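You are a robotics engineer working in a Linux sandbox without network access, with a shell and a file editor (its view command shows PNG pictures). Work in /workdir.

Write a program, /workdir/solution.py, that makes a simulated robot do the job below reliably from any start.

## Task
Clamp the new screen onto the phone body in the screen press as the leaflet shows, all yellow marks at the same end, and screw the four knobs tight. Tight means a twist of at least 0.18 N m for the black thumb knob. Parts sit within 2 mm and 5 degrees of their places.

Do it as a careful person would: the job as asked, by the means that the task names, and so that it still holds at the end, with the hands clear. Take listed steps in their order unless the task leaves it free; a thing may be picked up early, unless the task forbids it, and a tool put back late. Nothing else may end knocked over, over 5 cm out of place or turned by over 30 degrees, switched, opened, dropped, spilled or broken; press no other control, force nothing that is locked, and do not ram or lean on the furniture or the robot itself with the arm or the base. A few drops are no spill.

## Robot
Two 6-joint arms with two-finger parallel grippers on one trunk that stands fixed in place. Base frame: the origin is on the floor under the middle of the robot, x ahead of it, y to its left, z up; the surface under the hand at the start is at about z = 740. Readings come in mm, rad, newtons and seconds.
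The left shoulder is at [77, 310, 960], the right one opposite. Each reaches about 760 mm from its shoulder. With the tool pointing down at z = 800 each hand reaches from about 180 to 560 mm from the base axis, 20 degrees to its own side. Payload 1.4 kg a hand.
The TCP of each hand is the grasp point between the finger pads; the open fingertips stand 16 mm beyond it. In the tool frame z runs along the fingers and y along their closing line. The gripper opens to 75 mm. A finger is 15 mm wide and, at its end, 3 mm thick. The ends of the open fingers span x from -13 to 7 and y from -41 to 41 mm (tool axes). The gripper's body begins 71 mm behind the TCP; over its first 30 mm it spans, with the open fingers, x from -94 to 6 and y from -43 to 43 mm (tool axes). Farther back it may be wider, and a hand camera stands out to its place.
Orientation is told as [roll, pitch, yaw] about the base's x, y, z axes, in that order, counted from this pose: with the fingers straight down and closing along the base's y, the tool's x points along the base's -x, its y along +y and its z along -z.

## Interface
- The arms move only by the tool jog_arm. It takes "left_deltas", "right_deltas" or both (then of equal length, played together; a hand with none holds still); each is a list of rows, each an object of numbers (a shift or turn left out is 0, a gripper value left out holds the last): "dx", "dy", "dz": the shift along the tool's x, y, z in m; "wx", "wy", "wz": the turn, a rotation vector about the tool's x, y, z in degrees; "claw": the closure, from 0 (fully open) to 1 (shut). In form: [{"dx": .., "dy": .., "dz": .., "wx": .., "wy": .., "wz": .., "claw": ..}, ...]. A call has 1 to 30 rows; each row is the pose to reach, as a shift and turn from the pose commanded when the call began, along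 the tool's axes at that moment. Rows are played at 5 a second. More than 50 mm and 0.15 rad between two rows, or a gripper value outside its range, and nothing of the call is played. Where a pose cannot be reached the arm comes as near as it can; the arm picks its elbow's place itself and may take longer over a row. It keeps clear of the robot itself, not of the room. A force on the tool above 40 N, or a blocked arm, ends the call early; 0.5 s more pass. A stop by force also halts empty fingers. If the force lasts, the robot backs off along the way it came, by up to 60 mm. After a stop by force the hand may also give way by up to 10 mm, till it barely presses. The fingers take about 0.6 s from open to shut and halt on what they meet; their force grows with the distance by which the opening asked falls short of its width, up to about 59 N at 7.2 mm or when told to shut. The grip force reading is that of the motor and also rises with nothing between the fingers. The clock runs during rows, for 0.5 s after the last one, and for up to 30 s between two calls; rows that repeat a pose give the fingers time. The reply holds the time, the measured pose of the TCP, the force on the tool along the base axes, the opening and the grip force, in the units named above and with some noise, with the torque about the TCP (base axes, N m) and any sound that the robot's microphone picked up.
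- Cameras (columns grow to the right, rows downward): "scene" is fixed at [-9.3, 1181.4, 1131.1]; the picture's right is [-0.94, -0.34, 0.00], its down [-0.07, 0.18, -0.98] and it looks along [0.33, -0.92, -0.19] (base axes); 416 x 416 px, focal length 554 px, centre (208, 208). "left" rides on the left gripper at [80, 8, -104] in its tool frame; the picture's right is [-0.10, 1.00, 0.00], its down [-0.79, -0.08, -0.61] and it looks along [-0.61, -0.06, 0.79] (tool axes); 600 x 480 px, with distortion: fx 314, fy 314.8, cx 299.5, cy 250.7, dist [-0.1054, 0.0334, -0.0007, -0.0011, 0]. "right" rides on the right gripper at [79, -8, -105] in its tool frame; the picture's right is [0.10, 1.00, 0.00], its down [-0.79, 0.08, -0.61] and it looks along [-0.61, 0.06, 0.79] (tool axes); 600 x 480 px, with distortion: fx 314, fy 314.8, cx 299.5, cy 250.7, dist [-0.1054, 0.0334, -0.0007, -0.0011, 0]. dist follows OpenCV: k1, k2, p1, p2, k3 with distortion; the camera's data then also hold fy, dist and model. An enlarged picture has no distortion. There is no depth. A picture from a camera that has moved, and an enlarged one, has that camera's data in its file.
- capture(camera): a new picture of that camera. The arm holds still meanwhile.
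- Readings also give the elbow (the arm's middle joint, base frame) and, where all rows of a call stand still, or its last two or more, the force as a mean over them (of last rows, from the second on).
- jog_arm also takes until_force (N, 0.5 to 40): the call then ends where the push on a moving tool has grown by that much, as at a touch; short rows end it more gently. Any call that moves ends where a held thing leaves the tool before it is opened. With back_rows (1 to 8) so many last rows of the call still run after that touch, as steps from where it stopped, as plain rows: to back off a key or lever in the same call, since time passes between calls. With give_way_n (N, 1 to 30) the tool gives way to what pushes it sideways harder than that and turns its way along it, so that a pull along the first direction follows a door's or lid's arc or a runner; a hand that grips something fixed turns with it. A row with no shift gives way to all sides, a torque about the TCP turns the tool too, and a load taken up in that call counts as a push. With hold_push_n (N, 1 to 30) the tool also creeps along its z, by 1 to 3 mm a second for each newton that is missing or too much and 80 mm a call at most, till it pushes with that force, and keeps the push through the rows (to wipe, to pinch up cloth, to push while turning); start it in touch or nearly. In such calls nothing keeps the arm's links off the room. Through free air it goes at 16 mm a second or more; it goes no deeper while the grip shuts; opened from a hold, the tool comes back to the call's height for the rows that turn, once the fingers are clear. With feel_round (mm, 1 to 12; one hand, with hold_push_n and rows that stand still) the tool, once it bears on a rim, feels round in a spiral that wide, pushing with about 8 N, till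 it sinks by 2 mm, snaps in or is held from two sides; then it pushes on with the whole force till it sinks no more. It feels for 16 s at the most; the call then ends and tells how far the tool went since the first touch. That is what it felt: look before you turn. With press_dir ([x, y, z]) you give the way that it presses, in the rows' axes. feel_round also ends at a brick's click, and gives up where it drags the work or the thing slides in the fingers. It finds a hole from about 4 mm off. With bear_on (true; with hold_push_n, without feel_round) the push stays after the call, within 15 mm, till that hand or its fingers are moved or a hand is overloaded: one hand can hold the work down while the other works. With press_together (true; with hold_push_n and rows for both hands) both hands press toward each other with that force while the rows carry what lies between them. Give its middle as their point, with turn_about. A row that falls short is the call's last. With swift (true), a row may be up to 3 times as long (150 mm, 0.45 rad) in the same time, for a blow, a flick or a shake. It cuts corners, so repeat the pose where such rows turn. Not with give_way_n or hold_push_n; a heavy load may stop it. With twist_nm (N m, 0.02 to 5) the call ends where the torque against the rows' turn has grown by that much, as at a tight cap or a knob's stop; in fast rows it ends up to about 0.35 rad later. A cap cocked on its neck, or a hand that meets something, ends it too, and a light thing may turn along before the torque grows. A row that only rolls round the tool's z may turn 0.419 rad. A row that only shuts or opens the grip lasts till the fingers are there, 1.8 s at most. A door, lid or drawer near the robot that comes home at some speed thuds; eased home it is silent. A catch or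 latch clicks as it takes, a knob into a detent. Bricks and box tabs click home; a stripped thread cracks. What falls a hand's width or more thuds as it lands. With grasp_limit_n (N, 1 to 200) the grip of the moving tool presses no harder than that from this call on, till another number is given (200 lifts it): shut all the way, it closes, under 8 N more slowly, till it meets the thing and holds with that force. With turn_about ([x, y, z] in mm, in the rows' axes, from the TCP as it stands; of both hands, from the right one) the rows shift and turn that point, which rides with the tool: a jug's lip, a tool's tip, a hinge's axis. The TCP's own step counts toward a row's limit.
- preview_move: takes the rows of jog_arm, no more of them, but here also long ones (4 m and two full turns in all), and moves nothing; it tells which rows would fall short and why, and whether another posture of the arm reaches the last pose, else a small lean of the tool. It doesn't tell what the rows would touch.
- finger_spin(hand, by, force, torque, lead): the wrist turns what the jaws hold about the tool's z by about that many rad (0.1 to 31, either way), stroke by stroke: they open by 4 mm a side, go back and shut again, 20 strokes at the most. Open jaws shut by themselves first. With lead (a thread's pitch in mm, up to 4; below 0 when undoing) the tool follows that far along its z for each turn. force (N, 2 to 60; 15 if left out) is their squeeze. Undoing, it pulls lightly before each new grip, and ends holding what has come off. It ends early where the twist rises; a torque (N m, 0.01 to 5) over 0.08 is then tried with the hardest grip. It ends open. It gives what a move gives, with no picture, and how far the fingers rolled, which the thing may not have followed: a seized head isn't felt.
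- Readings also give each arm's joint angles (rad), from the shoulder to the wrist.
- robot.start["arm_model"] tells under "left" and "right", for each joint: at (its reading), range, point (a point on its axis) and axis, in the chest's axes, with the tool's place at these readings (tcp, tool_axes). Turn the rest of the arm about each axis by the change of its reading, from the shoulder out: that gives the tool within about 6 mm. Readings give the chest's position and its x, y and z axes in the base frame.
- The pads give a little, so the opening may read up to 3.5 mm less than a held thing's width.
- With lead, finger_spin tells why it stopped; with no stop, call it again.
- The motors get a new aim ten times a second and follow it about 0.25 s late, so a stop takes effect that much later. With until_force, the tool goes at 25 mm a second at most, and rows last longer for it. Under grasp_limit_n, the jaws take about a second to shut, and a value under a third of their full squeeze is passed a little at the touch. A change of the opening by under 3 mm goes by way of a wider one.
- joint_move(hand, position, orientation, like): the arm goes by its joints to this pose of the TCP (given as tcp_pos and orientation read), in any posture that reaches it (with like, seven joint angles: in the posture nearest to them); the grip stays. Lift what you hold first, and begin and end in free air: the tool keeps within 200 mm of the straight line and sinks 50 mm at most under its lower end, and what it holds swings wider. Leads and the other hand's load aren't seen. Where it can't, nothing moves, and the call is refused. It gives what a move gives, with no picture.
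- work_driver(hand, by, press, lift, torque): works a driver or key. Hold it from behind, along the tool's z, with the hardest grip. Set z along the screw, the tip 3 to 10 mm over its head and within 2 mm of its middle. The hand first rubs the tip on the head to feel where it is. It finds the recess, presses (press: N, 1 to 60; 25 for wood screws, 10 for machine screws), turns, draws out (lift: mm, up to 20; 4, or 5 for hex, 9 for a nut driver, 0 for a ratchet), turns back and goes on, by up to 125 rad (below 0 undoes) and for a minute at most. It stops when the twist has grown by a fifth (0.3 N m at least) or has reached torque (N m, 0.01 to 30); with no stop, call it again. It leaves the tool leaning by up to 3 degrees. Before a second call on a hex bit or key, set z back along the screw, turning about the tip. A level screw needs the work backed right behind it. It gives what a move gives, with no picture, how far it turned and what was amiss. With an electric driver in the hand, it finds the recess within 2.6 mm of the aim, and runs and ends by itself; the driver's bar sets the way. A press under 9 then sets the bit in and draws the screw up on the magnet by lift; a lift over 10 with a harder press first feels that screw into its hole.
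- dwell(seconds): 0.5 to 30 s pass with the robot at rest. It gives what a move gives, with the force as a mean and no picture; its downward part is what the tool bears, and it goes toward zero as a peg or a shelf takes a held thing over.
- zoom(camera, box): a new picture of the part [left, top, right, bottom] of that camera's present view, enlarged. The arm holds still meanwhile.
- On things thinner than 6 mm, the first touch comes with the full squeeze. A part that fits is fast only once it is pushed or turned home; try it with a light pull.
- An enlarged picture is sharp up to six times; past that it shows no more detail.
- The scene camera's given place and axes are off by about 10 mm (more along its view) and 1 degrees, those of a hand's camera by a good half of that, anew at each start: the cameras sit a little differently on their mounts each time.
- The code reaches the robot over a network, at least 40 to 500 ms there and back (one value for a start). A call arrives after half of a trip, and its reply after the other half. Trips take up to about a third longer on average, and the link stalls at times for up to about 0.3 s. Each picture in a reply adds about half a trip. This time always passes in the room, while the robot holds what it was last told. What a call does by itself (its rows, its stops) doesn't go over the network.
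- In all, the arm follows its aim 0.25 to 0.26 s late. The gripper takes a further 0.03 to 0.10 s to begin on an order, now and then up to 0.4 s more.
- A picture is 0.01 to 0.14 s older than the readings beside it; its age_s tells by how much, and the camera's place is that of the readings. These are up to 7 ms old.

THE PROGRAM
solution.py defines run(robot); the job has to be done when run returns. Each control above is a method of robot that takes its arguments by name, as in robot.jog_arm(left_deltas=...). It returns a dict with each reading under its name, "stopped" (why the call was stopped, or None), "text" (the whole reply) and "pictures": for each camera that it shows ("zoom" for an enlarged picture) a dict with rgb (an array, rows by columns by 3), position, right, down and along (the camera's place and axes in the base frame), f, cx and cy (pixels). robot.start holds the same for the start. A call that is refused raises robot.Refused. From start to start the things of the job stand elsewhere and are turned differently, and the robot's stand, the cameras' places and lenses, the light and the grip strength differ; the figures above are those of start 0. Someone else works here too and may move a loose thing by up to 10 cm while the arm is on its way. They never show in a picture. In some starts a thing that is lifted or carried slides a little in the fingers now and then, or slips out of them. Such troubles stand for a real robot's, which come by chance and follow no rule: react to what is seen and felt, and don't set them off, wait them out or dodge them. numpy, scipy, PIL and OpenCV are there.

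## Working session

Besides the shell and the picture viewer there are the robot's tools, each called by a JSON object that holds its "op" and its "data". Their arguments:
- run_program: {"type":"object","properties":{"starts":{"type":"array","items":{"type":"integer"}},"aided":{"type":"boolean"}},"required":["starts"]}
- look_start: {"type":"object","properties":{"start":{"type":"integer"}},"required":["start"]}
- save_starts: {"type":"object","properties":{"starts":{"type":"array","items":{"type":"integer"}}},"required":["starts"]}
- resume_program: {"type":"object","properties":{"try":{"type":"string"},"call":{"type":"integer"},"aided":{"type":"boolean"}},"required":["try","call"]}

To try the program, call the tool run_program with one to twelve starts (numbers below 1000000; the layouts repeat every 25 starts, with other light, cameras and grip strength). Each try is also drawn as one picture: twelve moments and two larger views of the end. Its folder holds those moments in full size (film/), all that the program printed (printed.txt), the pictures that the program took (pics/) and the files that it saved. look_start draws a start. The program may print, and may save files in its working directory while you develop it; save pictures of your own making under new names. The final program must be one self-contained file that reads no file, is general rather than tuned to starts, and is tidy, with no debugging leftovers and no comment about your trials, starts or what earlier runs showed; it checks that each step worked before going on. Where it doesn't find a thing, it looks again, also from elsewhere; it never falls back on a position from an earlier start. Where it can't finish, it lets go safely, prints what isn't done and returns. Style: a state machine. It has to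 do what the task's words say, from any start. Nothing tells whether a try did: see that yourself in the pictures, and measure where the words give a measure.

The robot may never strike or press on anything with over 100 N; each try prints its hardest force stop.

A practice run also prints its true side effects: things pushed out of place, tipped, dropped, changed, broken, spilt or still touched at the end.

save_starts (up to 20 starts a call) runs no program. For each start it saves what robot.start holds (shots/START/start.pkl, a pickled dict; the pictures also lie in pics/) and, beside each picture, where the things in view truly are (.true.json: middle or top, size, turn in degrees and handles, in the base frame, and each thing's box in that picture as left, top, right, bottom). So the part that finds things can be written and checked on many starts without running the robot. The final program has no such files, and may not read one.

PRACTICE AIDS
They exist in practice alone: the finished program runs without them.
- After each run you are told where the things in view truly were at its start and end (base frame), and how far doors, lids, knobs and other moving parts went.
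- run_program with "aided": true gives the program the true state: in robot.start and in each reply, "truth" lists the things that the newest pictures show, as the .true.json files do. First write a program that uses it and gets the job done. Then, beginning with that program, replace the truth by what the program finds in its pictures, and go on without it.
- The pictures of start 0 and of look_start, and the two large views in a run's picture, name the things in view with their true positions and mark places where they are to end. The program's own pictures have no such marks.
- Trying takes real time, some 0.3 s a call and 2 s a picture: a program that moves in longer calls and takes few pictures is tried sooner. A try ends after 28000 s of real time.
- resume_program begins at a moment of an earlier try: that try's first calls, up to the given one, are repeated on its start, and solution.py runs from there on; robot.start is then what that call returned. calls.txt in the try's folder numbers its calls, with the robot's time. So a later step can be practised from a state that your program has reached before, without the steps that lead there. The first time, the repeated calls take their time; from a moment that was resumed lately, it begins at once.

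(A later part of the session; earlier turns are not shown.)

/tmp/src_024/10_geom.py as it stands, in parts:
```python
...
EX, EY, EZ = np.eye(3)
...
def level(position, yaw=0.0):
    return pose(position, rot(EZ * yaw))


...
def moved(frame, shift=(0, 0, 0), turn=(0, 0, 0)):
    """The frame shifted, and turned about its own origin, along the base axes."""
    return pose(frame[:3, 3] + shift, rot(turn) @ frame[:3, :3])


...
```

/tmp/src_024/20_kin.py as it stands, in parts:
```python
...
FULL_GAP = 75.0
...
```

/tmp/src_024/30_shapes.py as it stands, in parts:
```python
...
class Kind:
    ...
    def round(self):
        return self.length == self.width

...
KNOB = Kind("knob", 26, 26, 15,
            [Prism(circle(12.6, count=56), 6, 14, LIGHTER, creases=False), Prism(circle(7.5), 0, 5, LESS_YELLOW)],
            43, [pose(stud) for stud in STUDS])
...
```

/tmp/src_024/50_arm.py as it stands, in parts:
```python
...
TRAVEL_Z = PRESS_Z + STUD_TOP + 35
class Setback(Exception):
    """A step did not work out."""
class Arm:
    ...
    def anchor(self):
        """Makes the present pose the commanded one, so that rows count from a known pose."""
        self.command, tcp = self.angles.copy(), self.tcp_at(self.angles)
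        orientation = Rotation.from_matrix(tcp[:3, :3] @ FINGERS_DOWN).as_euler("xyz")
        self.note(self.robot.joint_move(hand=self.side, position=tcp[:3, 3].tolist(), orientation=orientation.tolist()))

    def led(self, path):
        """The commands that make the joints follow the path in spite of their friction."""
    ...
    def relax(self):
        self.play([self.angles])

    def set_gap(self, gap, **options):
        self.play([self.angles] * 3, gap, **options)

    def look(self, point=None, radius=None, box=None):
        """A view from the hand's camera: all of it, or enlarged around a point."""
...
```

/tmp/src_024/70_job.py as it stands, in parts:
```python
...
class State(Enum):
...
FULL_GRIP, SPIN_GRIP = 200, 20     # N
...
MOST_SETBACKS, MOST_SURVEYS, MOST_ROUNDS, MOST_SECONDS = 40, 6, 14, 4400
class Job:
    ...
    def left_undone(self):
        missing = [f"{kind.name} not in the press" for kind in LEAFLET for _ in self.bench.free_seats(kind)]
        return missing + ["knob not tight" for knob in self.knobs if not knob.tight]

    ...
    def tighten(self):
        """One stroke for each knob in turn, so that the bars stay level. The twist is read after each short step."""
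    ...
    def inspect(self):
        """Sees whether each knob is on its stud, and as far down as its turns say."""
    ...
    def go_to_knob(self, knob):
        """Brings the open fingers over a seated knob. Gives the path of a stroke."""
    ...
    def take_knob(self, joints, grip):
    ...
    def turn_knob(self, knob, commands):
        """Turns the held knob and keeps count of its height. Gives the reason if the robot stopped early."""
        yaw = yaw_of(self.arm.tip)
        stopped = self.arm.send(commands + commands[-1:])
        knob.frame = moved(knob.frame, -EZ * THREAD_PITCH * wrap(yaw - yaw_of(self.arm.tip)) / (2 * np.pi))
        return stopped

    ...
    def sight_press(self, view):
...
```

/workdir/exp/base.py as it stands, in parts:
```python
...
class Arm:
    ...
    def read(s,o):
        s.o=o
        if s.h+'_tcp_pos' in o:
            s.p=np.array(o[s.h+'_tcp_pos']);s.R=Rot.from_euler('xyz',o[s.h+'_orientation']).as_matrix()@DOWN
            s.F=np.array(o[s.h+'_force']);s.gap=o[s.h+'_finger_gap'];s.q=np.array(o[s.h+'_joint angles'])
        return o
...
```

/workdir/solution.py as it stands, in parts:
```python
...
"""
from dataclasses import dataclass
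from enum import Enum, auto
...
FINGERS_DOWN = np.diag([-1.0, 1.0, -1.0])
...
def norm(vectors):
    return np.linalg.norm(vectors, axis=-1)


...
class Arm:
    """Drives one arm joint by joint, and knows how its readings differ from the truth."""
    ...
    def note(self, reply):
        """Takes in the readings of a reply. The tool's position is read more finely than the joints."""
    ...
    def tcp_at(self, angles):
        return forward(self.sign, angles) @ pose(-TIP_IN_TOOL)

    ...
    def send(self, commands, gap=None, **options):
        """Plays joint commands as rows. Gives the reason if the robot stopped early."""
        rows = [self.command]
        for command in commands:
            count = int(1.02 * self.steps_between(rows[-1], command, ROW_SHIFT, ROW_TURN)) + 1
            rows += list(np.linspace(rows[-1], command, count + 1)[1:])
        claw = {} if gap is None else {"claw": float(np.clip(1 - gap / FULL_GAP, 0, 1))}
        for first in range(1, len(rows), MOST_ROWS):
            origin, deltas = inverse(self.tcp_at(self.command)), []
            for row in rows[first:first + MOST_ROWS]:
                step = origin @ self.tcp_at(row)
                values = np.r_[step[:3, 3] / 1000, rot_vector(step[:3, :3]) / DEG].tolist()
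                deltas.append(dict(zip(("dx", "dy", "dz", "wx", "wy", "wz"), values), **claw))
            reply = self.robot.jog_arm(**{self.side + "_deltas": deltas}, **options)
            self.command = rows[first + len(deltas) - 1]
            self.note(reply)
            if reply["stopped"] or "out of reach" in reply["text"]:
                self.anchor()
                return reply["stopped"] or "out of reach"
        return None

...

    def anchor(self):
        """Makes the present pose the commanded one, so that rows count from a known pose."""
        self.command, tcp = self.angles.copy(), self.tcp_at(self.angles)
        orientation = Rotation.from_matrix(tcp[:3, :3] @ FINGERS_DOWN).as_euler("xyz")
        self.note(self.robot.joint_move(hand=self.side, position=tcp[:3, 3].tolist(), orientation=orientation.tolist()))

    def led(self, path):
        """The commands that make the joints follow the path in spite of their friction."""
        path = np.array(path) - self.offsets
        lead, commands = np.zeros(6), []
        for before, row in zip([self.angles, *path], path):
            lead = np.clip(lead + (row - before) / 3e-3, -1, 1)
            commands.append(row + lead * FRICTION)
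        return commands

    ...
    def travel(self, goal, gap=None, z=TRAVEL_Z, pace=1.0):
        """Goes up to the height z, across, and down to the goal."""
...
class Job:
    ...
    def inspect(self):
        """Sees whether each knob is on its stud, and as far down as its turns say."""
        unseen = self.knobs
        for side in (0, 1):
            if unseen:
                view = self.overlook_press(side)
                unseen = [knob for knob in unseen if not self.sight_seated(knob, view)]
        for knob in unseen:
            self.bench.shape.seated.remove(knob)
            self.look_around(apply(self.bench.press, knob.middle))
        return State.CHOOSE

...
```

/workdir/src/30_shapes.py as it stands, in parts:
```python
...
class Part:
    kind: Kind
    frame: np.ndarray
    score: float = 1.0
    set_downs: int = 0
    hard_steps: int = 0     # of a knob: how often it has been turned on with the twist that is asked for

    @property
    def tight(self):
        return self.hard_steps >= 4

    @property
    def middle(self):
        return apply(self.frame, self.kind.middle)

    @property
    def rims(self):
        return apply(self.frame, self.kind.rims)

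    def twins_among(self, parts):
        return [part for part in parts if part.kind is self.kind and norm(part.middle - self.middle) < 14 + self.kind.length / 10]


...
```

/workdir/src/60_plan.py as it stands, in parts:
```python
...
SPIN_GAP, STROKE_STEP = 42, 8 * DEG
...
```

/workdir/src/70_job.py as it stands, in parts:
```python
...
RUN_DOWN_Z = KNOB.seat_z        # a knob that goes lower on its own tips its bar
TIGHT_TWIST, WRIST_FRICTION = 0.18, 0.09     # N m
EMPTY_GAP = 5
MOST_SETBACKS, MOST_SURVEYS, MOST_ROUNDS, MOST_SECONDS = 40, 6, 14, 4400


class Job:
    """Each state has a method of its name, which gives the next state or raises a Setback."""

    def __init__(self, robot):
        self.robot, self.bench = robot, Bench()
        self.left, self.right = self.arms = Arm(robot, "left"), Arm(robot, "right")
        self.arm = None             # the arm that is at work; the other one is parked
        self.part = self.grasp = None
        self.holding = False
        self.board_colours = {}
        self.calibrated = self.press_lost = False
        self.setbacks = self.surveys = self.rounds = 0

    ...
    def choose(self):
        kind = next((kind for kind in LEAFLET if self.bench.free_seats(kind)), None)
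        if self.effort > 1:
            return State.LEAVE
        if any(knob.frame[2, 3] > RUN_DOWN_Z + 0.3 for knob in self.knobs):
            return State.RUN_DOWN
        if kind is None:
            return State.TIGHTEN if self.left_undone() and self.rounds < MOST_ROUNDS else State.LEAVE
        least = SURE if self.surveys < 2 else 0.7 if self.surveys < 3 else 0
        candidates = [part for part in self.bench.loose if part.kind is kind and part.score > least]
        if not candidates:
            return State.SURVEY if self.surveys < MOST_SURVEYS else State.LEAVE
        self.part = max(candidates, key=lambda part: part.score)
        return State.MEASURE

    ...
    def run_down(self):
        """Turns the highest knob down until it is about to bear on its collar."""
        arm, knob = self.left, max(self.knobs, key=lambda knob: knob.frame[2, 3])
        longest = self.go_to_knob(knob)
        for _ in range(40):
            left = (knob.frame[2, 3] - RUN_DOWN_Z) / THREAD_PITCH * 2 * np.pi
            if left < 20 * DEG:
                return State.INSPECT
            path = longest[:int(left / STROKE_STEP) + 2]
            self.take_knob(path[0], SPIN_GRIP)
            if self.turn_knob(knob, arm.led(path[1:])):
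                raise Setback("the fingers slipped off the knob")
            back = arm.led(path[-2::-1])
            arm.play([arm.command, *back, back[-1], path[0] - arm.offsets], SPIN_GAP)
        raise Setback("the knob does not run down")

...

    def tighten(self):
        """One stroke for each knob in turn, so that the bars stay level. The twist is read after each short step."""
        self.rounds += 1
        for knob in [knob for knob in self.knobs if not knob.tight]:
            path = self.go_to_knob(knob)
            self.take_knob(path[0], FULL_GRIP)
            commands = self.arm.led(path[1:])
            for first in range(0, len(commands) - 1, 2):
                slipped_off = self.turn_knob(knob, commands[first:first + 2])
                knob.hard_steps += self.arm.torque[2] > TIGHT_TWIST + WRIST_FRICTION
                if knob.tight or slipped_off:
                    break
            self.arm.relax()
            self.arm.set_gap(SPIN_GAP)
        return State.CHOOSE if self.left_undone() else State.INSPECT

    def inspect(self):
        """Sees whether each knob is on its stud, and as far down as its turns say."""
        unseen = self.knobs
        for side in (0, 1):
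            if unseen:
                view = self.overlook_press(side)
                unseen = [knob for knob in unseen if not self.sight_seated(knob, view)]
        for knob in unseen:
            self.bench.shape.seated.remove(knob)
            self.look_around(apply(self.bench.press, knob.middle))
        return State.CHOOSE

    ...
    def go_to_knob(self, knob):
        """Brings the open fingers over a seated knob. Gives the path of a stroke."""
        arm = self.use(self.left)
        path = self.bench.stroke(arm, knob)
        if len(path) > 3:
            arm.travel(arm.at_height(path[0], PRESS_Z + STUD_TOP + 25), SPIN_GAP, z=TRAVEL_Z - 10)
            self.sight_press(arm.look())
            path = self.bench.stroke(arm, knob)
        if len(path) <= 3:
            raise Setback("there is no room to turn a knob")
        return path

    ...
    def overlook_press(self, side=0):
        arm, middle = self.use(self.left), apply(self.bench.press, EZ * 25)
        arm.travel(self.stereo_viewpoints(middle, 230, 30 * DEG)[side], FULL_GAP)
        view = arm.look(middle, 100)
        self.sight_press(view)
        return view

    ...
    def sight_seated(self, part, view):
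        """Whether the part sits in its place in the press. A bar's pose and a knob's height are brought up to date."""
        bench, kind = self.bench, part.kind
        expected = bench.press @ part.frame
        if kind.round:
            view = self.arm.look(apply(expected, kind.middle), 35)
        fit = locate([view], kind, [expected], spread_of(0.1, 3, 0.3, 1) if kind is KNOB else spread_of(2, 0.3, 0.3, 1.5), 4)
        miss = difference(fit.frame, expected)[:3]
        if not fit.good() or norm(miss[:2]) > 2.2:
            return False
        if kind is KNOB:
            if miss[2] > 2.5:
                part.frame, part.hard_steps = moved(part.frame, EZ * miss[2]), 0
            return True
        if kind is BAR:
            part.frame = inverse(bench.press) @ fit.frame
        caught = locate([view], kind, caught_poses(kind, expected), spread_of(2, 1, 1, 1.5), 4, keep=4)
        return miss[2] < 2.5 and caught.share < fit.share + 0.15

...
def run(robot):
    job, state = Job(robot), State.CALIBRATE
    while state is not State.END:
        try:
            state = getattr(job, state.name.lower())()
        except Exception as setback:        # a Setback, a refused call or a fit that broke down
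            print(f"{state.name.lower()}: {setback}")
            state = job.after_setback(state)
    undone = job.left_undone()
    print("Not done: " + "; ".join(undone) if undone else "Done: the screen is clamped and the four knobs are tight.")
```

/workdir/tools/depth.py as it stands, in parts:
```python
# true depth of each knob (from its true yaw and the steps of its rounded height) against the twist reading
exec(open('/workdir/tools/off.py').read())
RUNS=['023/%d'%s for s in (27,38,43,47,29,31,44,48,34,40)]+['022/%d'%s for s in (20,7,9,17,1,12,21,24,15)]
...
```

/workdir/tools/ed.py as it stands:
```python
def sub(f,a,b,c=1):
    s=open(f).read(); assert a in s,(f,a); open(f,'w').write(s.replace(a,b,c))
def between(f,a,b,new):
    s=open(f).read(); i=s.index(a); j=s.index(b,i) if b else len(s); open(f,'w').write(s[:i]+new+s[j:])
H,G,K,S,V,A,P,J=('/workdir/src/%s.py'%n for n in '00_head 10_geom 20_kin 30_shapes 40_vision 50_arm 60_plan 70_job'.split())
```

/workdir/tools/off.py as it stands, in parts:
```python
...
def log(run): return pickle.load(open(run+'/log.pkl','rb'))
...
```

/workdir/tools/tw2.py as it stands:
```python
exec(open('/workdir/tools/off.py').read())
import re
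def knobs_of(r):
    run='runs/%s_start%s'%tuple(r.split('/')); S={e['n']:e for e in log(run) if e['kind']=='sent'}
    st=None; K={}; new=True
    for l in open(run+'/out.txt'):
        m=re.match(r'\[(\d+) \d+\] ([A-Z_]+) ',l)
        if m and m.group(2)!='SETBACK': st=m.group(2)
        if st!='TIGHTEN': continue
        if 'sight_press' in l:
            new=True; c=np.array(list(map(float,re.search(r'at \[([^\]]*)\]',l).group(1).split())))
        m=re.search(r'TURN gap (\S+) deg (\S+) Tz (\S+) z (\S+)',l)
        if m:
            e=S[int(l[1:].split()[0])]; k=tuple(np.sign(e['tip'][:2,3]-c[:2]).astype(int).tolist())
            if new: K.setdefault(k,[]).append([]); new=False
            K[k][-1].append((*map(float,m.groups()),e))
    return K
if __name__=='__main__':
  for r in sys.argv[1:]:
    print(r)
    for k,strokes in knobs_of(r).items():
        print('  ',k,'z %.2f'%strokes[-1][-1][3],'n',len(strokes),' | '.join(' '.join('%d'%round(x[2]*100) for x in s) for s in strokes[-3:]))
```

```bash
cd /workdir && python3 - <<'E'
import pickle,numpy as np
D=pickle.load(open('/tmp/depth.pkl','rb'))
i=0
for (r,k),A in D.items():
    T=A[(A[:,5]==1)&(A[:,6]==1)]
    if not len(T): continue
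    s=' '.join('%.2f:%d'%(z,round(t*100)) for z,t in zip(T[-9:,4],T[-9:,3]))
    print(r,k,len(T),s)
E
cat tools/off.py; cat dev/log.py
```

```text
023/27 (1, 1) 41 41.53:17 41.48:22 41.44:23 41.40:16 41.35:20 41.31:28 41.26:33 41.22:34 41.18:38
023/27 (1, -1) 39 41.65:12 41.60:16 41.57:12 41.52:17 41.48:25 41.43:28 41.40:39 41.35:45 41.31:48
023/27 (-1, 1) 37 41.72:16 41.68:21 41.63:22 41.59:24 41.55:20 41.50:28 41.46:33 41.41:38 41.37:40
023/27 (-1, -1) 37 41.74:20 41.70:16 41.65:27 41.61:27 41.57:27 41.53:28 41.48:29 41.44:35 41.40:69
023/38 (1, 1) 42 41.49:24 41.45:26 41.41:25 41.36:23 41.32:27 41.28:35 41.23:47 41.20:97 41.15:41
023/38 (1, -1) 39 41.65:10 41.61:12 41.57:13 41.52:21 41.48:24 41.43:32 41.40:40 41.35:44 41.31:51
023/38 (-1, 1) 38 41.68:18 41.64:22 41.59:24 41.55:18 41.51:19 41.47:28 41.42:28 41.38:31 41.33:36
023/38 (-1, -1) 36 41.78:19 41.74:25 41.69:23 41.65:25 41.61:24 41.57:30 41.52:34 41.48:37 41.44:41
023/43 (1, 1) 40 41.57:18 41.53:20 41.49:26 41.44:28 41.40:20 41.36:20 41.31:30 41.27:79 41.23:106
023/43 (1, -1) 38 41.70:13 41.65:16 41.61:22 41.57:21 41.53:25 41.48:30 41.44:39 41.40:48 41.36:47
023/43 (-1, 1) 40 41.59:22 41.55:15 41.50:19 41.46:22 41.41:22 41.37:31 41.33:34 41.28:41 41.24:38
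023/43 (-1, -1) 36 41.78:17 41.73:21 41.69:20 41.65:22 41.60:25 41.57:28 41.52:30 41.48:38 41.43:34
023/47 (1, 1) 38 41.66:15 41.62:20 41.57:27 41.53:27 41.48:28 41.44:33 41.40:22 41.36:32 41.32:91
023/47 (1, -1) 38 41.67:14 41.63:14 41.59:17 41.54:22 41.50:22 41.46:36 41.42:39 41.38:47 41.33:55
023/47 (-1, -1) 37 41.74:15 41.69:19 41.65:22 41.61:23 41.57:27 41.52:32 41.48:34 41.43:35 41.39:40
023/47 (-1, 1) 40 41.60:23 41.56:11 41.51:18 41.47:18 41.42:22 41.38:33 41.34:35 41.29:42 41.25:47
023/29 (1, 1) 40 41.58:21 41.54:23 41.49:30 41.45:28 41.41:17 41.37:24 41.32:27 41.28:72 41.23:51
023/29 (1, -1) 39 41.69:20 41.64:13 41.60:15 41.56:17 41.51:20 41.47:29 41.43:32 41.39:40 41.35:47
023/29 (-1, -1) 37 41.74:20 41.70:17 41.66:21 41.61:23 41.57:27 41.53:33 41.49:32 41.44:38 41.40:58
023/29 (-1, 1) 39 41.64:25 41.60:22 41.55:19 41.51:27 41.47:25 41.42:30 41.38:37 41.34:46 41.29:47
023/31 (1, 1) 39 41.63:9 41.58:12 41.54:22 41.49:25 41.45:23 41.41:33 41.37:37 41.32:44 41.28:48
023/31 (1, -1) 41 41.58:12 41.53:17 41.49:25 41.44:24 41.41:94 41.37:77 41.32:41 41.27:5 41.24:102
023/31 (-1, -1) 37 41.74:18 41.70:25 41.65:19 41.61:21 41.57:26 41.53:29 41.48:33 41.44:34 41.39:37
023/31 (-1, 1) 35 41.82:12 41.78:20 41.73:20 41.69:22 41.64:26 41.60:28 41.56:34 41.52:37 41.47:36
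023/44 (1, 1) 39 41.63:13 41.58:15 41.54:21 41.49:21 41.45:26 41.41:28 41.37:42 41.32:44 41.28:49
023/44 (1, -1) 39 41.64:16 41.59:17 41.55:18 41.50:24 41.46:27 41.42:35 41.38:39 41.33:42 41.29:49
023/44 (-1, -1) 37 41.75:13 41.71:14 41.66:19 41.62:20 41.58:23 41.54:30 41.49:33 41.45:34 41.40:39
023/44 (-1, 1) 36 41.78:22 41.73:18 41.69:22 41.64:24 41.60:26 41.56:28 41.52:34 41.47:36 41.43:36
023/48 (1, -1) 38 41.72:13 41.67:13 41.63:19 41.59:13 41.54:22 41.50:29 41.46:31 41.42:41 41.38:46
023/48 (1, 1) 37 41.71:11 41.66:16 41.62:16 41.57:23 41.53:31 41.48:29 41.44:32 41.40:20 41.36:28
023/48 (-1, 1) 40 41.62:20 41.58:9 41.53:14 41.49:19 41.44:26 41.40:28 41.36:31 41.31:38 41.27:38
023/48 (-1, -1) 37 41.76:18 41.71:21 41.67:23 41.62:21 41.58:29 41.54:27 41.50:34 41.45:37 41.41:65
023/34 (1, 1) 40 41.58:11 41.54:11 41.49:16 41.45:21 41.41:20 41.37:31 41.32:36 41.28:42 41.24:43
023/34 (1, -1) 39 41.67:16 41.63:16 41.59:14 41.54:20 41.50:27 41.46:34 41.42:63 41.38:65 41.33:65
023/34 (-1, 1) 37 41.74:19 41.70:18 41.65:20 41.61:20 41.57:24 41.52:29 41.48:30 41.44:34 41.39:38
023/34 (-1, -1) 36 41.79:15 41.75:23 41.70:22 41.66:19 41.61:18 41.58:28 41.53:32 41.49:32 41.44:36
023/40 (1, 1) 41 41.54:19 41.50:25 41.45:26 41.41:15 41.37:21 41.32:29 41.28:29 41.24:69 41.20:98
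023/40 (1, -1) 39 41.65:15 41.60:15 41.56:17 41.52:22 41.47:22 41.43:33 41.39:38 41.35:41 41.31:52
023/40 (-1, 1) 43 41.45:24 41.41:32 41.36:33 41.32:39 41.28:41 43.25:41 43.20:54 43.16:68 43.12:64
023/40 (-1, -1) 36 41.78:22 41.73:21 41.69:24 41.65:23 41.60:24 41.56:34 41.52:32 41.48:37 41.43:40
022/20 (1, 1) 40 41.61:13 41.57:11 41.53:19 41.48:25 41.44:27 41.40:30 41.35:34 41.31:42 41.27:54
022/20 (1, -1) 38 41.71:10 41.67:12 41.63:16 41.59:19 41.54:21 41.50:29 41.45:37 41.42:29 41.37:38
022/20 (-1, 1) 38 41.70:17 41.65:20 41.61:17 41.57:23 41.52:23 41.48:28 41.44:31 41.39:32 41.35:37
022/20 (-1, -1) 35 41.81:22 41.77:20 41.73:23 41.69:23 41.64:24 41.60:29 41.55:31 41.51:33 41.47:84
022/7 (1, 1) 40 41.58:10 41.54:16 41.49:18 41.45:17 41.40:27 41.37:30 41.32:39 41.28:46 41.23:51
022/7 (1, -1) 40 41.65:13 41.61:21 41.56:19 41.52:20 41.48:24 41.44:83 41.40:72 41.36:95 41.31:78
022/7 (-1, 1) 37 41.75:12 41.70:19 41.66:20 41.61:21 41.57:24 41.53:29 41.49:31 41.44:33 41.40:39
022/7 (-1, -1) 34 41.84:18 41.80:19 41.75:20 41.71:23 41.67:25 41.63:29 41.58:34 41.54:34 41.50:62
022/9 (1, 1) 41 41.54:11 41.50:17 41.45:13 41.41:21 41.37:27 41.33:35 41.28:41 41.24:52 41.19:54
022/9 (1, -1) 40 41.63:17 41.59:17 41.54:21 41.50:26 41.45:21 41.41:36 41.37:38 41.33:48 41.29:85
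022/9 (-1, 1) 37 41.73:17 41.69:22 41.64:20 41.60:20 41.56:24 41.52:29 41.47:30 41.43:35 41.38:38
022/9 (-1, -1) 36 41.78:19 41.74:14 41.69:13 41.65:25 41.60:23 41.57:29 41.52:32 41.48:32 41.43:32
022/17 (1, 1) 39 41.64:8 41.60:12 41.55:18 41.51:18 41.47:24 41.42:29 41.38:36 41.34:37 41.29:47
022/17 (1, -1) 39 41.65:14 41.61:13 41.57:16 41.52:17 41.48:23 41.44:28 41.40:35 41.35:44 41.32:90
022/17 (-1, -1) 36 41.76:21 41.72:20 41.67:19 41.63:26 41.59:27 41.55:36 41.50:36 41.46:38 41.41:43
022/17 (-1, 1) 36 41.78:12 41.73:17 41.69:23 41.64:23 41.60:21 41.56:29 41.51:33 41.47:37 41.42:34
022/1 (1, 1) 42 41.50:26 41.45:26 41.41:14 41.37:21 41.32:22 41.28:29 41.24:46 41.20:82 41.15:65
022/1 (1, -1) 39 41.68:12 41.64:15 41.60:18 41.55:19 41.51:21 41.47:30 41.43:41 41.39:45 41.34:49
022/1 (-1, 1) 40 41.61:19 41.57:15 41.53:19 41.49:26 41.44:27 41.40:32 41.35:40 41.31:41 41.26:45
022/1 (-1, -1) 36 41.80:18 41.75:18 41.71:23 41.67:22 41.62:21 41.58:30 41.54:33 41.49:36 41.45:42
022/12 (1, 1) 41 41.54:25 41.50:27 41.45:28 41.41:19 41.37:18 41.32:26 41.29:84 41.24:58 41.20:88
022/12 (1, -1) 38 41.70:13 41.65:11 41.61:16 41.57:22 41.52:24 41.48:35 41.44:39 41.40:46 41.36:45
022/12 (-1, 1) 40 41.60:19 41.56:12 41.51:18 41.47:18 41.43:25 41.38:29 41.34:36 41.29:42 41.25:42
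022/12 (-1, -1) 38 41.69:17 41.65:15 41.61:17 41.57:27 41.52:25 41.48:33 41.43:32 41.39:73 41.35:57
022/21 (1, 1) 40 41.57:9 41.53:11 41.49:15 41.44:20 41.40:24 41.36:30 41.32:34 41.27:46 41.23:47
022/21 (1, -1) 39 41.68:20 41.64:16 41.60:15 41.56:16 41.51:23 41.47:30 41.43:30 41.40:98 41.35:73
022/21 (-1, 1) 37 41.74:17 41.70:19 41.66:17 41.61:22 41.57:19 41.53:29 41.48:32 41.44:32 41.40:37
022/21 (-1, -1) 35 41.80:17 41.75:15 41.71:19 41.67:22 41.63:25 41.58:31 41.54:32 41.49:65 41.45:69
022/24 (1, 1) 40 41.60:15 41.55:16 41.51:24 41.46:25 41.42:27 41.38:37 41.34:41 41.29:49 41.25:54
022/24 (1, -1) 39 41.64:14 41.60:16 41.55:17 41.51:23 41.47:22 41.43:28 41.38:34 41.34:43 41.30:44
022/24 (-1, -1) 40 41.63:15 41.59:18 41.54:17 41.50:23 41.45:22 41.41:28 41.36:32 41.32:30 41.28:30
022/24 (-1, 1) 36 41.78:17 41.74:18 41.69:22 41.65:21 41.60:22 41.56:28 41.52:32 41.48:36 41.43:36
022/15 (1, 1) 41 41.53:23 41.49:24 41.45:26 41.40:26 41.36:33 41.32:25 41.27:30 41.23:91 41.19:82
022/15 (1, -1) 37 41.73:11 41.69:11 41.64:15 41.60:18 41.56:26 41.52:28 41.47:40 41.43:41 41.39:43
022/15 (-1, 1) 42 41.49:11 41.45:19 41.40:18 41.36:19 41.32:26 41.27:31 41.23:32 41.19:37 41.15:39
022/15 (-1, -1) 34 41.87:21 41.82:20 41.78:23 41.74:26 41.69:30 41.65:26 41.60:30 41.57:34 41.52:78
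# offline helpers: loads src and run folders
import glob,json,pickle,os,sys,time
for f in sorted(glob.glob('/workdir/src/*.py')): exec(compile(open(f).read(),f,'exec'))
np.set_printoptions(precision=2,suppress=True,linewidth=200)
@lru_cache(None)
def picfiles(run):
    fs=sorted([x for x in glob.glob(f'{run}/pics/*.png') if '/000_' not in x.split('pics')[1]],key=lambda x:int(x.split('/')[-1].split('_')[0]))
    ns=[e['n'] for e in log(run) if e['kind']=='call' and e['name'] in('zoom','capture')]
    return dict(zip(ns,fs[-len(ns):]))
def picture(run,n):
    f=picfiles(run)[n]
    p=json.load(open(f[:-3]+'json'));p['rgb']=cv2.imread(f)[...,::-1];return p
def view(run,e):
    v=View(picture(run,e['n']),e['frame'],[Solid(b) for b in e['blockers']]);v.n=e['n'];return v
@lru_cache(4)
def log(run): return pickle.load(open(run+'/log.pkl','rb'))
def draw(v,items=(),text='',mask=False):
    im=v.rgb.clip(0,255).astype('uint8').copy()
    for k,(shape,frame) in enumerate(items):
        for u in v.edges(shape,frame)[1]: cv2.circle(im,tuple(np.round(u*8).astype(int).tolist()),8,[(0,255,0),(255,0,255),(0,255,255)][k%3],-1,cv2.LINE_AA,3)
    im=cv2.resize(im,(600,480));cv2.putText(im,text,(4,16),0,.55,(0,0,0),3);cv2.putText(im,text,(4,16),0,.55,(255,255,0),1);return im
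def sheet(ims,cols=3,out='/tmp/m.png',width=1800):
    ims=list(ims)
    while len(ims)%cols: ims.append(ims[0]*0)
    M=np.vstack([np.hstack(ims[i:i+cols]) for i in range(0,len(ims),cols)])
    if M.shape[1]>width: M=cv2.resize(M,None,fx=width/M.shape[1],fy=width/M.shape[1],interpolation=cv2.INTER_AREA)
    cv2.imwrite(out,M[...,::-1])
PRESS=PressShape();KINDS={k.name:k for k in LEAFLET};U6=np.array([1,1,1,1/DEG,1/DEG,1/DEG])
def kind_of(name):
    for w,k in (('pad ',PAD),('silicone',PAD),('phone',PHONE),('black screen',SCREEN),('plate',PLATE),('clamp bar',BAR),('collar',COLLAR),('knob',KNOB)):
        if w in name: return k
def shape_of(e):
    if e['shape']!='press': return KINDS[e['shape']]
    s=PressShape(); s.seated=[Part(KINDS[n],f) for n,f in e['seated']]; return s
def show_fits(run,ns,cols=3,bare=False):
    ims=[]
    for e in log(run):
        if e['kind']=='fit' and (ns(e) if callable(ns) else e['n'] in ns):
            ims+=[draw(view(run,v),[] if bare else [(shape_of(e),e['frame'])],'%d %s %.2f'%(v['n'],e['tag'],e['share'])) for v in e['views']]
    return ims


# ======================= dev logging
import pickle as _pk, traceback as _tb, time as _time, sys as _sys, io as _io, base64 as _b64, zlib as _zl
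np.set_printoptions(precision=1, suppress=True, linewidth=200)
LOG = []; OUT = []; RESUME = {}; QUIET = True
U6 = np.array([1, 1, 1, 1 / DEG, 1 / DEG, 1 / DEG])
class _Rec:
    def __init__(s, r): s._r = r; s.start = r.start; s.Refused = r.Refused; s.n = 0; s.t = 0; s.last = r.start
    def __getattr__(s, name):
        f = getattr(s._r, name)
        def call(**kw):
            try: o = f(**kw)
            finally: s.n += 1
            s.t = o.get('t', s.t); s.last = o
            for p in o.get('pictures', {}).values(): p['n'] = s.n
            LOG.append(dict(kind='call', name=name, n=s.n, kw={k: v for k, v in kw.items() if 'deltas' not in k}, o={k: v for k, v in o.items() if k != 'pictures'}))
            if o.get('stopped'): P('   STOP', o['stopped'])
            extra = [l for l in o.get('text', '').split('\n') if l and not l.startswith(('left_', 'right_', 't:', 'chest', 'left joints', 'right joints', 'stops so far'))]
            if extra and name not in ('zoom', 'capture'): P('   TEXT', extra)
            return o
        return call
_vi = View.__init__
def _view_init(s, picture, frame, blockers=()):
    _vi(s, picture, frame, blockers); s.n = picture.get('n')
View.__init__ = _view_init
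def vinfo(v): return dict(n=v.n, frame=v.frame, blockers=[b.planes for b in v.blockers])
_look = Arm.look
def _look2(s, *a, **k):
    v = _look(s, *a, **k)
    LOG.append(dict(kind='look', tag=_sys._getframe(1).f_code.co_name, state=STATE, side=s.side, angles=s.angles.copy(), command=s.command.copy(), offsets=s.offsets, mount=s.mount, read_mount=s.read_mount, gap=s.gap, **vinfo(v)))
    return v
Arm.look = _look2
_send = Arm.send
def _send2(s, *a, **k):
    r = _send(s, *a, **k)
    f = _sys._getframe(1); f = f.f_back if f.f_code.co_name == 'play' else f
    LOG.append(dict(kind='sent', tag=f.f_code.co_name, state=STATE, n=ROBOT.n, side=s.side, angles=s.angles.copy(), command=s.command.copy(), tip=s.tip, force=s.force, torque=s.torque, gap=s.gap))
    if f.f_code.co_name in ('swing', 'lower', 'set_gap'): P('   ', f.f_code.co_name, 'tip', s.tip[:3, 3], 'lag', ((s.command - s.angles) * 1000).round(), 'F', s.force, 'gap', s.gap)
    return r
Arm.send = _send2
_locate = locate
def locate(views, shape, guesses, spread, reach, *a, **k):
    f = _locate(views, shape, guesses, spread, reach, *a, **k)
    tag = _sys._getframe(1).f_code.co_name
    LOG.append(dict(kind='fit', tag=tag, state=STATE, n=ROBOT.n, views=[vinfo(v) for v in views], shape=getattr(shape, 'name', 'press'), seated=[(p.kind.name, p.frame) for p in getattr(shape, 'seated', [])], guesses=guesses, spread=spread, reach=reach, frame=f.frame, share=f.share, count=f.count))
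    g = min(guesses, key=lambda g: norm(difference(f.frame, g) * U6))
    P('    fit', tag, getattr(shape, 'name', 'press'), '%.2f' % f.share, f.count, 'at', f.frame[:3, 3], 'tilt %.0f' % (tilt_of(f.frame) / DEG), 'd', difference(f.frame, g) * U6)
    return f
ROBOT = None; STATE = None; JOB = None
def P(*a): OUT.append(' '.join(map(str, ('[%d %.0f]' % (ROBOT.n, ROBOT.t), *a))))
def PP(*a): P(*a); print(OUT[-1])
def _named(): return dict({k.name: k for k in (PAD, PHONE, SCREEN, PLATE, BAR, COLLAR, KNOB)}, robot=ROBOT, **{c.__name__: c for c in (Job, Arm, Bench, Part, Grasp, Lens, PressShape, Fit)}, **{'S' + s.name: s for s in State})
def _freeze(o, memo):
    for k, v in _NAMED.items():
        if o is v: return ('@', k)
    if type(o).__name__ in _NAMED:
        if id(o) in memo: return ('#', id(o))
        memo[id(o)] = 1
        return ('O', id(o), type(o).__name__, [(k, _freeze(v, memo)) for k, v in vars(o).items()])
    if isinstance(o, dict): return ('D', [(_freeze(k, memo), _freeze(v, memo)) for k, v in o.items()])
    if isinstance(o, (list, tuple, set)): return ('L', type(o), [_freeze(v, memo) for v in o])
    return ('V', o)
def _thaw(t, memo):
    if t[0] == '@': return _NAMED[t[1]]
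    if t[0] == '#': return memo[t[1]]
    if t[0] == 'O':
        o = memo[t[1]] = Job(ROBOT) if t[2] == 'Job' and False else object.__new__(_NAMED[t[2]])
        for k, v in t[3]: setattr(o, k, _thaw(v, memo))
        return o
    if t[0] == 'D': return {_thaw(k, memo): _thaw(v, memo) for k, v in t[1]}
    if t[0] == 'L': return t[1](_thaw(v, memo) for v in t[2])
    return t[1]
def hook(job, state): return state
def resumed(job): pass
def run(robot):
    global ROBOT, STATE, JOB, _NAMED
    ROBOT = _Rec(robot); t0 = _time.time(); _NAMED = _named()
    try:
        if RESUME and robot.start.get('t', 1) > 0:
            st = robot.start if 'left_tcp_pos' in robot.start else ROBOT.dwell(seconds=0.5)
            key = min(RESUME, key=lambda k: abs(k[0] - st['t']) + norm(np.subtract(k[1], st['left_tcp_pos'])))
            n, name, frozen = _pk.loads(_zl.decompress(_b64.b64decode(RESUME[key]))); ROBOT.n += n; ROBOT.n0 = n
            job, state = _thaw(frozen, {}), State[name]; resumed(job)
        else:
            job, state = Job(ROBOT), State.CALIBRATE
        JOB = job
        while True:
            LOG.append(dict(kind='state', n=ROBOT.n, t=ROBOT.t, name=state.name, job=_freeze(job, {})))
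            state = hook(job, state)
            if state is State.END or ROBOT.t > MOST_SECONDS * 1.12: break
            STATE = state.name
            P(state.name, job.part.kind.name if job.part else '', job.part.middle if job.part else '')
            if state is State.CHOOSE: P('  loose', ' '.join('%s:%.2f(%d,%d)' % (p.kind.name[:6], p.score, *p.middle[:2]) for p in job.bench.loose if p.score > .7))
            if state is State.PICK: P('  grasp', job.grasp.arm.side, 'yaw %.0f lean %.0f' % (yaw_of(job.grasp.tip) / DEG, np.arcsin(-job.grasp.tip[2, 0]) / DEG), 'gap', job.grasp.gap, 'cost %.1f' % job.grasp.cost, 'seat', None if job.grasp.seat is None else job.grasp.seat[:2, 3])
            try: state = getattr(job, state.name.lower())()
            except Exception as e:
                if not isinstance(e, (Setback, robot.Refused)): P('CRASH', _tb.format_exc()[-700:])
                P('SETBACK', state.name, e); state = job.after_setback(state) if hasattr(job, 'after_setback') else State.RECOVER
    except Exception: PP(_tb.format_exc()[-900:])
    _pk.dump(LOG, open('log.pkl', 'wb')); open('out.txt', 'w').write('\n'.join(OUT) + '\n')
    print('calls', ROBOT.n, 'sim', round(ROBOT.t), 'wall', round(_time.time() - t0), 'cpu', round(_time.process_time()), 'setbacks', JOB.setbacks, 'undone', len(JOB.left_undone()))
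```

```bash
cd /workdir && python3 tools/tw2.py 024/50 024/53 024/55 024/60 024/61 024/64 024/58 024/66 024/70 024/67 024/63 024/68
```

```text
024/50
   (1, 1) z 41.25 n 6 8 9 11 8 12 16 16 | 10 12 16 18 21 24 29 | 24 31 37 81
   (1, -1) z 41.30 n 8 8 12 16 17 16 | 13 16 15 19 27 | 29 35 48 50
   (-1, -1) z 41.36 n 5 10 8 7 11 11 10 9 11 | 12 10 19 13 16 19 23 22 | 25 26 31 39 40 66
   (-1, 1) z 41.35 n 5 6 8 8 7 13 12 13 14 | 11 12 13 17 18 20 20 31 | 18 21 24 29 33 43
024/53
   (1, 1) z 42.11 n 4 21 22 20 20 20 10 | 55 27 32 25 17 19 | 45 33
   (1, -1) z 41.18 n 11 10 15 17 20 | 20 26 30 35 | 37 42
   (-1, 1) z 42.24 n 3 41 50 62 21 26 20 14 8 | 5 8 5 11 3 7 6 10 | 7 58
   (-1, -1) z 41.23 n 6 10 13 18 18 15 16 12 | 16 23 22 25 26 28 27 | 89 57 39
024/55
   (1, -1) z 41.33 n 7 10 10 11 10 15 12 | 10 17 18 25 35 39 | 42 46
   (1, 1) z 41.35 n 5 11 9 11 13 9 12 12 10 | 9 16 12 14 13 15 21 20 | 21 26 29 33 34 38
   (-1, -1) z 41.43 n 5 10 6 11 10 9 9 13 11 | 16 19 17 13 14 19 23 25 | 30 31 36 36
   (-1, 1) z 41.25 n 5 10 6 9 9 8 10 11 11 | 9 11 10 7 12 16 20 23 | 15 14 14 24 31 35 42 43
024/60
   (1, 1) z 41.29 n 7 10 8 10 10 14 18 | 10 14 19 20 24 28 | 34 38 47
   (1, -1) z 41.26 n 10 14 18 14 18 | 17 16 17 20 | 34 85 83 59
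   (-1, -1) z 41.37 n 5 7 11 12 13 9 12 14 10 | 15 14 16 16 21 15 21 22 | 26 27 32 34 39 58
   (-1, 1) z 41.40 n 5 9 5 7 11 11 11 13 8 | 14 11 14 16 21 23 26 22 | 26 32 34 33 47
024/61
   (1, 1) z 41.24 n 7 9 15 16 21 20 26 | 16 16 23 31 65 74 | 32
   (1, -1) z 41.33 n 8 15 13 11 8 12 | 15 15 18 26 32 | 34 43 51
   (-1, -1) z 41.43 n 5 10 9 10 9 10 12 14 9 | 10 15 12 14 18 21 23 23 | 31 30 33 38
   (-1, 1) z 41.27 n 5 6 8 8 9 10 14 5 11 | 9 10 15 18 19 18 24 26 | 20 24 26 34 34 43 45
024/64
   (1, 1) z 41.36 n 6 11 9 13 12 14 11 17 | 11 18 25 24 29 30 36 | 25 29
   (1, -1) z 41.38 n 8 6 12 12 15 11 | 10 14 21 29 36 | 38 47
   (-1, -1) z 41.44 n 5 8 10 12 7 14 12 12 9 | 12 15 20 17 20 16 21 23 | 29 29 34 39
   (-1, 1) z 41.21 n 6 8 11 12 11 15 20 20 24 | 14 17 22 24 26 33 39 42 | 42
024/58
   (1, 1) z 41.33 n 6 8 11 11 14 13 13 13 | 11 16 21 20 27 29 32 | 22 33 73
   (1, -1) z 41.29 n 7 12 17 13 14 12 17 | 8 11 15 19 27 32 | 33 45 49
   (-1, -1) z 41.34 n 5 9 12 8 11 12 12 9 10 | 14 17 17 15 16 18 24 19 | 24 26 33 34 38 39
   (-1, 1) z 41.26 n 5 5 6 12 10 6 9 13 12 | 10 10 11 13 12 23 19 25 | 14 18 20 25 30 36 42 47
024/66
   (1, 1) z 41.27 n 7 7 7 10 9 13 16 | 10 15 19 20 23 30 | 34 41 46
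   (1, -1) z 41.29 n 8 13 11 11 11 10 | 12 15 10 19 24 | 29 28 41 47
   (-1, -1) z 41.41 n 5 10 10 8 12 9 11 13 12 | 13 12 12 12 13 19 23 21 | 25 28 30 33 33
   (-1, 1) z 41.39 n 5 6 7 8 10 10 6 11 12 | 10 14 14 17 22 19 23 25 | 25 28 33 35 39
024/70
   (1, 1) z 41.25 n 10 11 14 17 24 | 27 34 38 47 | 50
   (1, -1) z 41.31 n 10 8 11 15 18 | 15 17 26 35 | 36 46 51
   (-1, 1) z 41.31 n 5 7 9 11 7 8 11 13 7 | 12 12 13 13 14 17 18 17 | 24 26 22 31 32 34 36
   (-1, -1) z 41.47 n 6 8 10 15 15 12 17 | 15 17 24 21 26 24 | 23 32 33 32 41
024/67
   (1, 1) z 41.28 n 8 7 4 7 5 7 | 11 14 18 20 25 | 30 39 39 48
   (1, -1) z 41.39 n 12 16 11 18 | 16 19 74 | 48 80 74
   (-1, -1) z 41.47 n 6 11 9 9 10 13 16 | 20 18 13 20 20 22 | 25 33 32 34 34
   (-1, 1) z 41.43 n 5 5 8 8 10 11 10 11 11 | 12 13 12 15 17 16 19 21 | 28 29 32 38
024/63
   (1, 1) z 41.31 n 6 9 11 13 13 11 14 12 | 14 19 19 23 23 25 31 | 28 29 39
   (1, -1) z 41.37 n 9 9 14 11 11 16 | 20 26 30 38 43 | 49
   (-1, 1) z 41.03 n 6 7 11 7 9 10 12 11 12 | 8 10 11 15 18 20 24 27 | 27 31 39 42 51
   (-1, -1) z 41.44 n 5 10 9 10 10 8 11 10 12 | 16 14 17 17 19 21 22 21 | 29 33 35 42
024/68
   (1, 1) z 41.14 n 6 8 10 12 10 13 11 14 | 12 8 11 10 16 22 17 | 13 16 21 29 32 63 88
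   (1, -1) z 41.35 n 10 15 10 11 12 | 14 24 28 35 | 35 44
   (-1, 1) z 41.33 n 5 7 8 7 8 12 10 6 9 | 8 15 13 15 16 19 21 21 | 17 27 32 32 40 42
   (-1, -1) z 41.38 n 5 7 9 8 11 10 11 10 12 | 17 16 18 16 22 23 22 22 | 26 34 35 38 40
```

```bash
cd /workdir && python3 - <<'E'
exec(open('tools/ed.py').read())
sub(S,'''    hard_steps: int = 0     # of a knob: how often it has been turned on with the twist that is asked for

    @property
    def tight(self):
        return self.hard_steps >= 4
''','''    firmness: float = 0.0   # of a knob: grows with each step of turning that it resists
    twist: float = 0.0      # of a knob: the most that it has been turned with

    @property
    def tight(self):
        return self.firmness >= 1
''')
sub(J,'''TIGHT_TWIST, WRIST_FRICTION = 0.18, 0.09     # N m
''','''STOP_Z = KNOB.seat_z - 1.3      # a knob comes to its stop only below this height
TIGHT_TWIST, STOP_TWIST, WRIST_FRICTION = 0.18, 0.5, 0.09       # N m
''')
sub(J,'MOST_SETBACKS, MOST_SURVEYS, MOST_ROUNDS, MOST_SECONDS = 40, 6, 14, 4400','MOST_SETBACKS, MOST_SURVEYS, MOST_SECONDS = 40, 6, 4400')
sub(J,'self.setbacks = self.surveys = self.rounds = 0','self.setbacks = self.surveys = 0')
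sub(J,'return State.TIGHTEN if self.left_undone() and self.rounds < MOST_ROUNDS else State.LEAVE','return State.TIGHTEN if self.left_undone() else State.LEAVE')
between(J,'    def tighten(self):','    def inspect(self):','''    def tighten(self):
        """One stroke for the highest knob, so that the bars stay level. The twist is read after each short step.

        Rubbing adds to that reading, so a knob is tight only once it has come to its stop or has resisted for long."""
        arm, knob = self.left, highest(knob for knob in self.knobs if not knob.tight)
        path = self.go_to_knob(knob)
        self.take_knob(path[0], FULL_GRIP)
        commands = arm.led(path[1:])
        for first in range(0, len(commands) - 1, 2):
            slipped_off = self.turn_knob(knob, commands[first:first + 2])
            twist = arm.torque[2] - WRIST_FRICTION
            if twist > TIGHT_TWIST:
                knob.firmness += 3 / 8 if twist > STOP_TWIST and knob.frame[2, 3] < STOP_Z else 1 / 16
                knob.twist = max(knob.twist, twist)
            if knob.tight or slipped_off:
                break
        arm.relax()
        arm.set_gap(SPIN_GAP)
        if knob.frame[2, 3] < STOP_Z - 2 and not knob.tight:
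            raise Setback("a knob does not get tight")
        return State.CHOOSE if self.left_undone() else State.INSPECT

''')
sub(J,'arm, knob = self.left, max(self.knobs, key=lambda knob: knob.frame[2, 3])','arm, knob = self.left, highest(self.knobs)')
sub(J,'''class Job:
''','''def highest(parts):
    return max(parts, key=lambda part: part.frame[2, 3])


class Job:
''')
sub(J,'part.frame, part.hard_steps = moved(part.frame, EZ * miss[2]), 0','part.frame, part.firmness, part.twist = moved(part.frame, EZ * miss[2]), 0.0, 0.0')
sub(J,'''z=TRAVEL_Z - 10)
            self.sight_press(arm.look())''','''z=TRAVEL_Z - 10)
            arm.anchor()
            self.sight_press(arm.look())''')
sub(J,'''[side], FULL_GAP)
        view = arm.look(middle, 100)''','''[side], FULL_GAP)
        arm.anchor()
        view = arm.look(middle, 100)''')
between(J,'    undone = job.left_undone()\n',None,'''    if job.left_undone():
        print("Not done: " + "; ".join(job.left_undone()))
    else:
        twists = ", ".join(f"{knob.twist:.2f}" for knob in job.knobs)
        print(f"Done: the screen is clamped, and the knobs are tightened with {twists} N m.")
''')
E
diff -r /tmp/src_024 src; python3 tools/lint.py | grep -v "unused local"; cat tools/res.py; grep -n "TIGHTEN\|RUN_DOWN" runs/024_start53/out.txt | head; grep -c . runs/024_start53/calls.txt; grep -h "joint_move" runs/02[2-4]_*/calls.txt | wc -l; grep -il refus runs/02[2-4]_*/out.txt
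```

```text
diff -r /tmp/src_024/30_shapes.py src/30_shapes.py
151c151,152
<     hard_steps: int = 0     # of a knob: how often it has been turned on with the twist that is asked for
---
>     firmness: float = 0.0   # of a knob: grows with each step of turning that it resists
>     twist: float = 0.0      # of a knob: the most that it has been turned with
155c156
<         return self.hard_steps >= 4
---
>         return self.firmness >= 1
diff -r /tmp/src_024/70_job.py src/70_job.py
28c28,29
< TIGHT_TWIST, WRIST_FRICTION = 0.18, 0.09     # N m
---
> STOP_Z = KNOB.seat_z - 1.3      # a knob comes to its stop only below this height
> TIGHT_TWIST, STOP_TWIST, WRIST_FRICTION = 0.18, 0.5, 0.09       # N m
30c31,35
< MOST_SETBACKS, MOST_SURVEYS, MOST_ROUNDS, MOST_SECONDS = 40, 6, 14, 4400
---
> MOST_SETBACKS, MOST_SURVEYS, MOST_SECONDS = 40, 6, 4400
> 
> 
> def highest(parts):
>     return max(parts, key=lambda part: part.frame[2, 3])
44c49
<         self.setbacks = self.surveys = self.rounds = 0
---
>         self.setbacks = self.surveys = 0
118c123
<             return State.TIGHTEN if self.left_undone() and self.rounds < MOST_ROUNDS else State.LEAVE
---
>             return State.TIGHTEN if self.left_undone() else State.LEAVE
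215c220
<         arm, knob = self.left, max(self.knobs, key=lambda knob: knob.frame[2, 3])
---
>         arm, knob = self.left, highest(self.knobs)
235,247c240,258
<         """One stroke for each knob in turn, so that the bars stay level. The twist is read after each short step."""
<         self.rounds += 1
<         for knob in [knob for knob in self.knobs if not knob.tight]:
<             path = self.go_to_knob(knob)
<             self.take_knob(path[0], FULL_GRIP)
<             commands = self.arm.led(path[1:])
<             for first in range(0, len(commands) - 1, 2):
<                 slipped_off = self.turn_knob(knob, commands[first:first + 2])
<                 knob.hard_steps += self.arm.torque[2] > TIGHT_TWIST + WRIST_FRICTION
<                 if knob.tight or slipped_off:
<                     break
<             self.arm.relax()
<             self.arm.set_gap(SPIN_GAP)
---
>         """One stroke for the highest knob, so that the bars stay level. The twist is read after each short step.
> 
>         Rubbing adds to that reading, so a knob is tight only once it has come to its stop or has resisted for long."""
>         arm, knob = self.left, highest(knob for knob in self.knobs if not knob.tight)
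>         path = self.go_to_knob(knob)
>         self.take_knob(path[0], FULL_GRIP)
>         commands = arm.led(path[1:])
>         for first in range(0, len(commands) - 1, 2):
>             slipped_off = self.turn_knob(knob, commands[first:first + 2])
>             twist = arm.torque[2] - WRIST_FRICTION
>             if twist > TIGHT_TWIST:
>                 knob.firmness += 3 / 8 if twist > STOP_TWIST and knob.frame[2, 3] < STOP_Z else 1 / 16
>                 knob.twist = max(knob.twist, twist)
>             if knob.tight or slipped_off:
>                 break
>         arm.relax()
>         arm.set_gap(SPIN_GAP)
>         if knob.frame[2, 3] < STOP_Z - 2 and not knob.tight:
>             raise Setback("a knob does not get tight")
377a389
>             arm.anchor()
564a577
>         arm.anchor()
590c603
<                 part.frame, part.hard_steps = moved(part.frame, EZ * miss[2]), 0
---
>                 part.frame, part.firmness, part.twist = moved(part.frame, EZ * miss[2]), 0.0, 0.0
615,616c628,632
<     undone = job.left_undone()
<     print("Not done: " + "; ".join(undone) if undone else "Done: the screen is clamped and the four knobs are tight.")
---
>     if job.left_undone():
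>         print("Not done: " + "; ".join(job.left_undone()))
>     else:
>         twists = ", ".join(f"{knob.twist:.2f}" for knob in job.knobs)
>         print(f"Done: the screen is clamped, and the knobs are tightened with {twists} N m.")
unused globals []
unused methods []
unknown attrs ['CELL', 'CORNER', 'SIZE']
long lines 0 lines 1991
# usage: res.py 012/8:102 012/6:106 -> exp/resume.py with the job states at those calls (or lists checkpoints: 012/8)
import sys,pickle,zlib,base64
R={}
for a in sys.argv[1:]:
    r,*n=a.split(':');L=pickle.load(open('/workdir/runs/%s_start%s/log.pkl'%tuple(r.split('/')),'rb'))
    S=[e for e in L if e['kind']=='state']
    if not n: print(r,' '.join('%d:%s'%(e['n'],e['name'][:4]) for e in S));continue
    n,*name=n[0].split(',');n=int(n);e=[e for e in S if e['n']<=n][-1]
    o=[c for c in L if c['kind']=='call' and c['n']<=n and 't' in c['o']][-1]['o']
    R[(o['t'],tuple(o['left_tcp_pos']))]=base64.b64encode(zlib.compress(pickle.dumps((n,name[0] if name else e['name'],e['job'])))).decode();print(a,e['name'],e['n'],o['t'])
if R: open('/workdir/exp/resume.py','w').write('RESUME = %r\n'%R)
424:[487 842] RUN_DOWN knob [580.1 133.4 817.8]
488:[594 1129] RUN_DOWN knob [576.9  39.6 819. ]
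548:[710 1412] RUN_DOWN knob [513.5 133.8 816.7]
595:[790 1634] RUN_DOWN knob [511.2  40.7 817.8]
629:[862 1840] TIGHTEN knob [511.2  40.7 817.8]
670:[927 1951] TIGHTEN knob [511.2  40.7 817.8]
711:[992 2061] TIGHTEN knob [511.2  40.7 817.8]
745:[1051 2164] TIGHTEN knob [511.2  40.7 817.8]
770:[1092 2235] TIGHTEN knob [511.2  40.7 817.8]
790:[1120 2283] TIGHTEN knob [511.2  40.7 817.8]
1218
101
```

```bash
cd /workdir && python3 - <<'E'
exec(open('tools/ed.py').read())
between(A,'    def anchor(self):','    def led(self','''    def anchor(self):
        """Makes the present pose the commanded one, so that rows count from a known pose and errors do not add up."""
        angles, tcp = self.angles.copy(), self.tcp_at(self.angles)
        orientation = Rotation.from_matrix(tcp[:3, :3] @ FINGERS_DOWN).as_euler("xyz")
        with suppress(self.robot.Refused):
            self.note(self.robot.joint_move(hand=self.side, position=tcp[:3, 3].tolist(), orientation=orientation.tolist()))
            self.command = angles

''')
sub(A,'''in reply["text"]:
                self.anchor()''','''in reply["text"]:
                self.command = self.angles.copy()
                self.anchor()''')
sub(H,'from dataclasses import','from contextlib import suppress\nfrom dataclasses import')
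E
python3 - <<'E'
exec(open('/workdir/tools/off.py').read())
R={}
for s in (70,67):
    L=log('runs/024_start%d'%s); P_=[]
    for e in L:
        if e['kind']=='look' and e['tag'] in('go_to_knob','overlook_press') and all(abs(e['angles']-p).max()>0.12 for p in P_): P_.append(e['angles'])
    first=[e for e in L if e['kind']=='call'][0]['o']['left_tcp_pos']
    R[tuple(first)]=[p.round(4).tolist() for p in P_][:8]; print(s,len(P_),first)
open('/workdir/exp/anch.py','w').write('''
POSES=%r
def run(robot):
    arm=Arm(robot,'left'); arm.anchor()
    for p in POSES[min(POSES,key=lambda k:norm(np.subtract(k,robot.start['left_tcp_pos'])))]:
        arm.travel(np.array(p),42,z=TRAVEL_Z+40)
        a,t,g,tip=arm.angles.copy(),arm.time,arm.gap,arm.tip
        arm.anchor()
        print('ok' if np.allclose(arm.command,a) else 'REFUSED',((arm.angles-a)*1000).round(),(arm.tip-tip)[:3,3].round(1),round(arm.time-t,1),round(arm.gap-g,1))
'''%R)
E
cat src/*.py exp/anch.py > solution.py; python3 -m py_compile solution.py
```

```text
70 7 [255.5, 470.5, 963.4]
67 7 [320.6, 91.8, 964.6]
```

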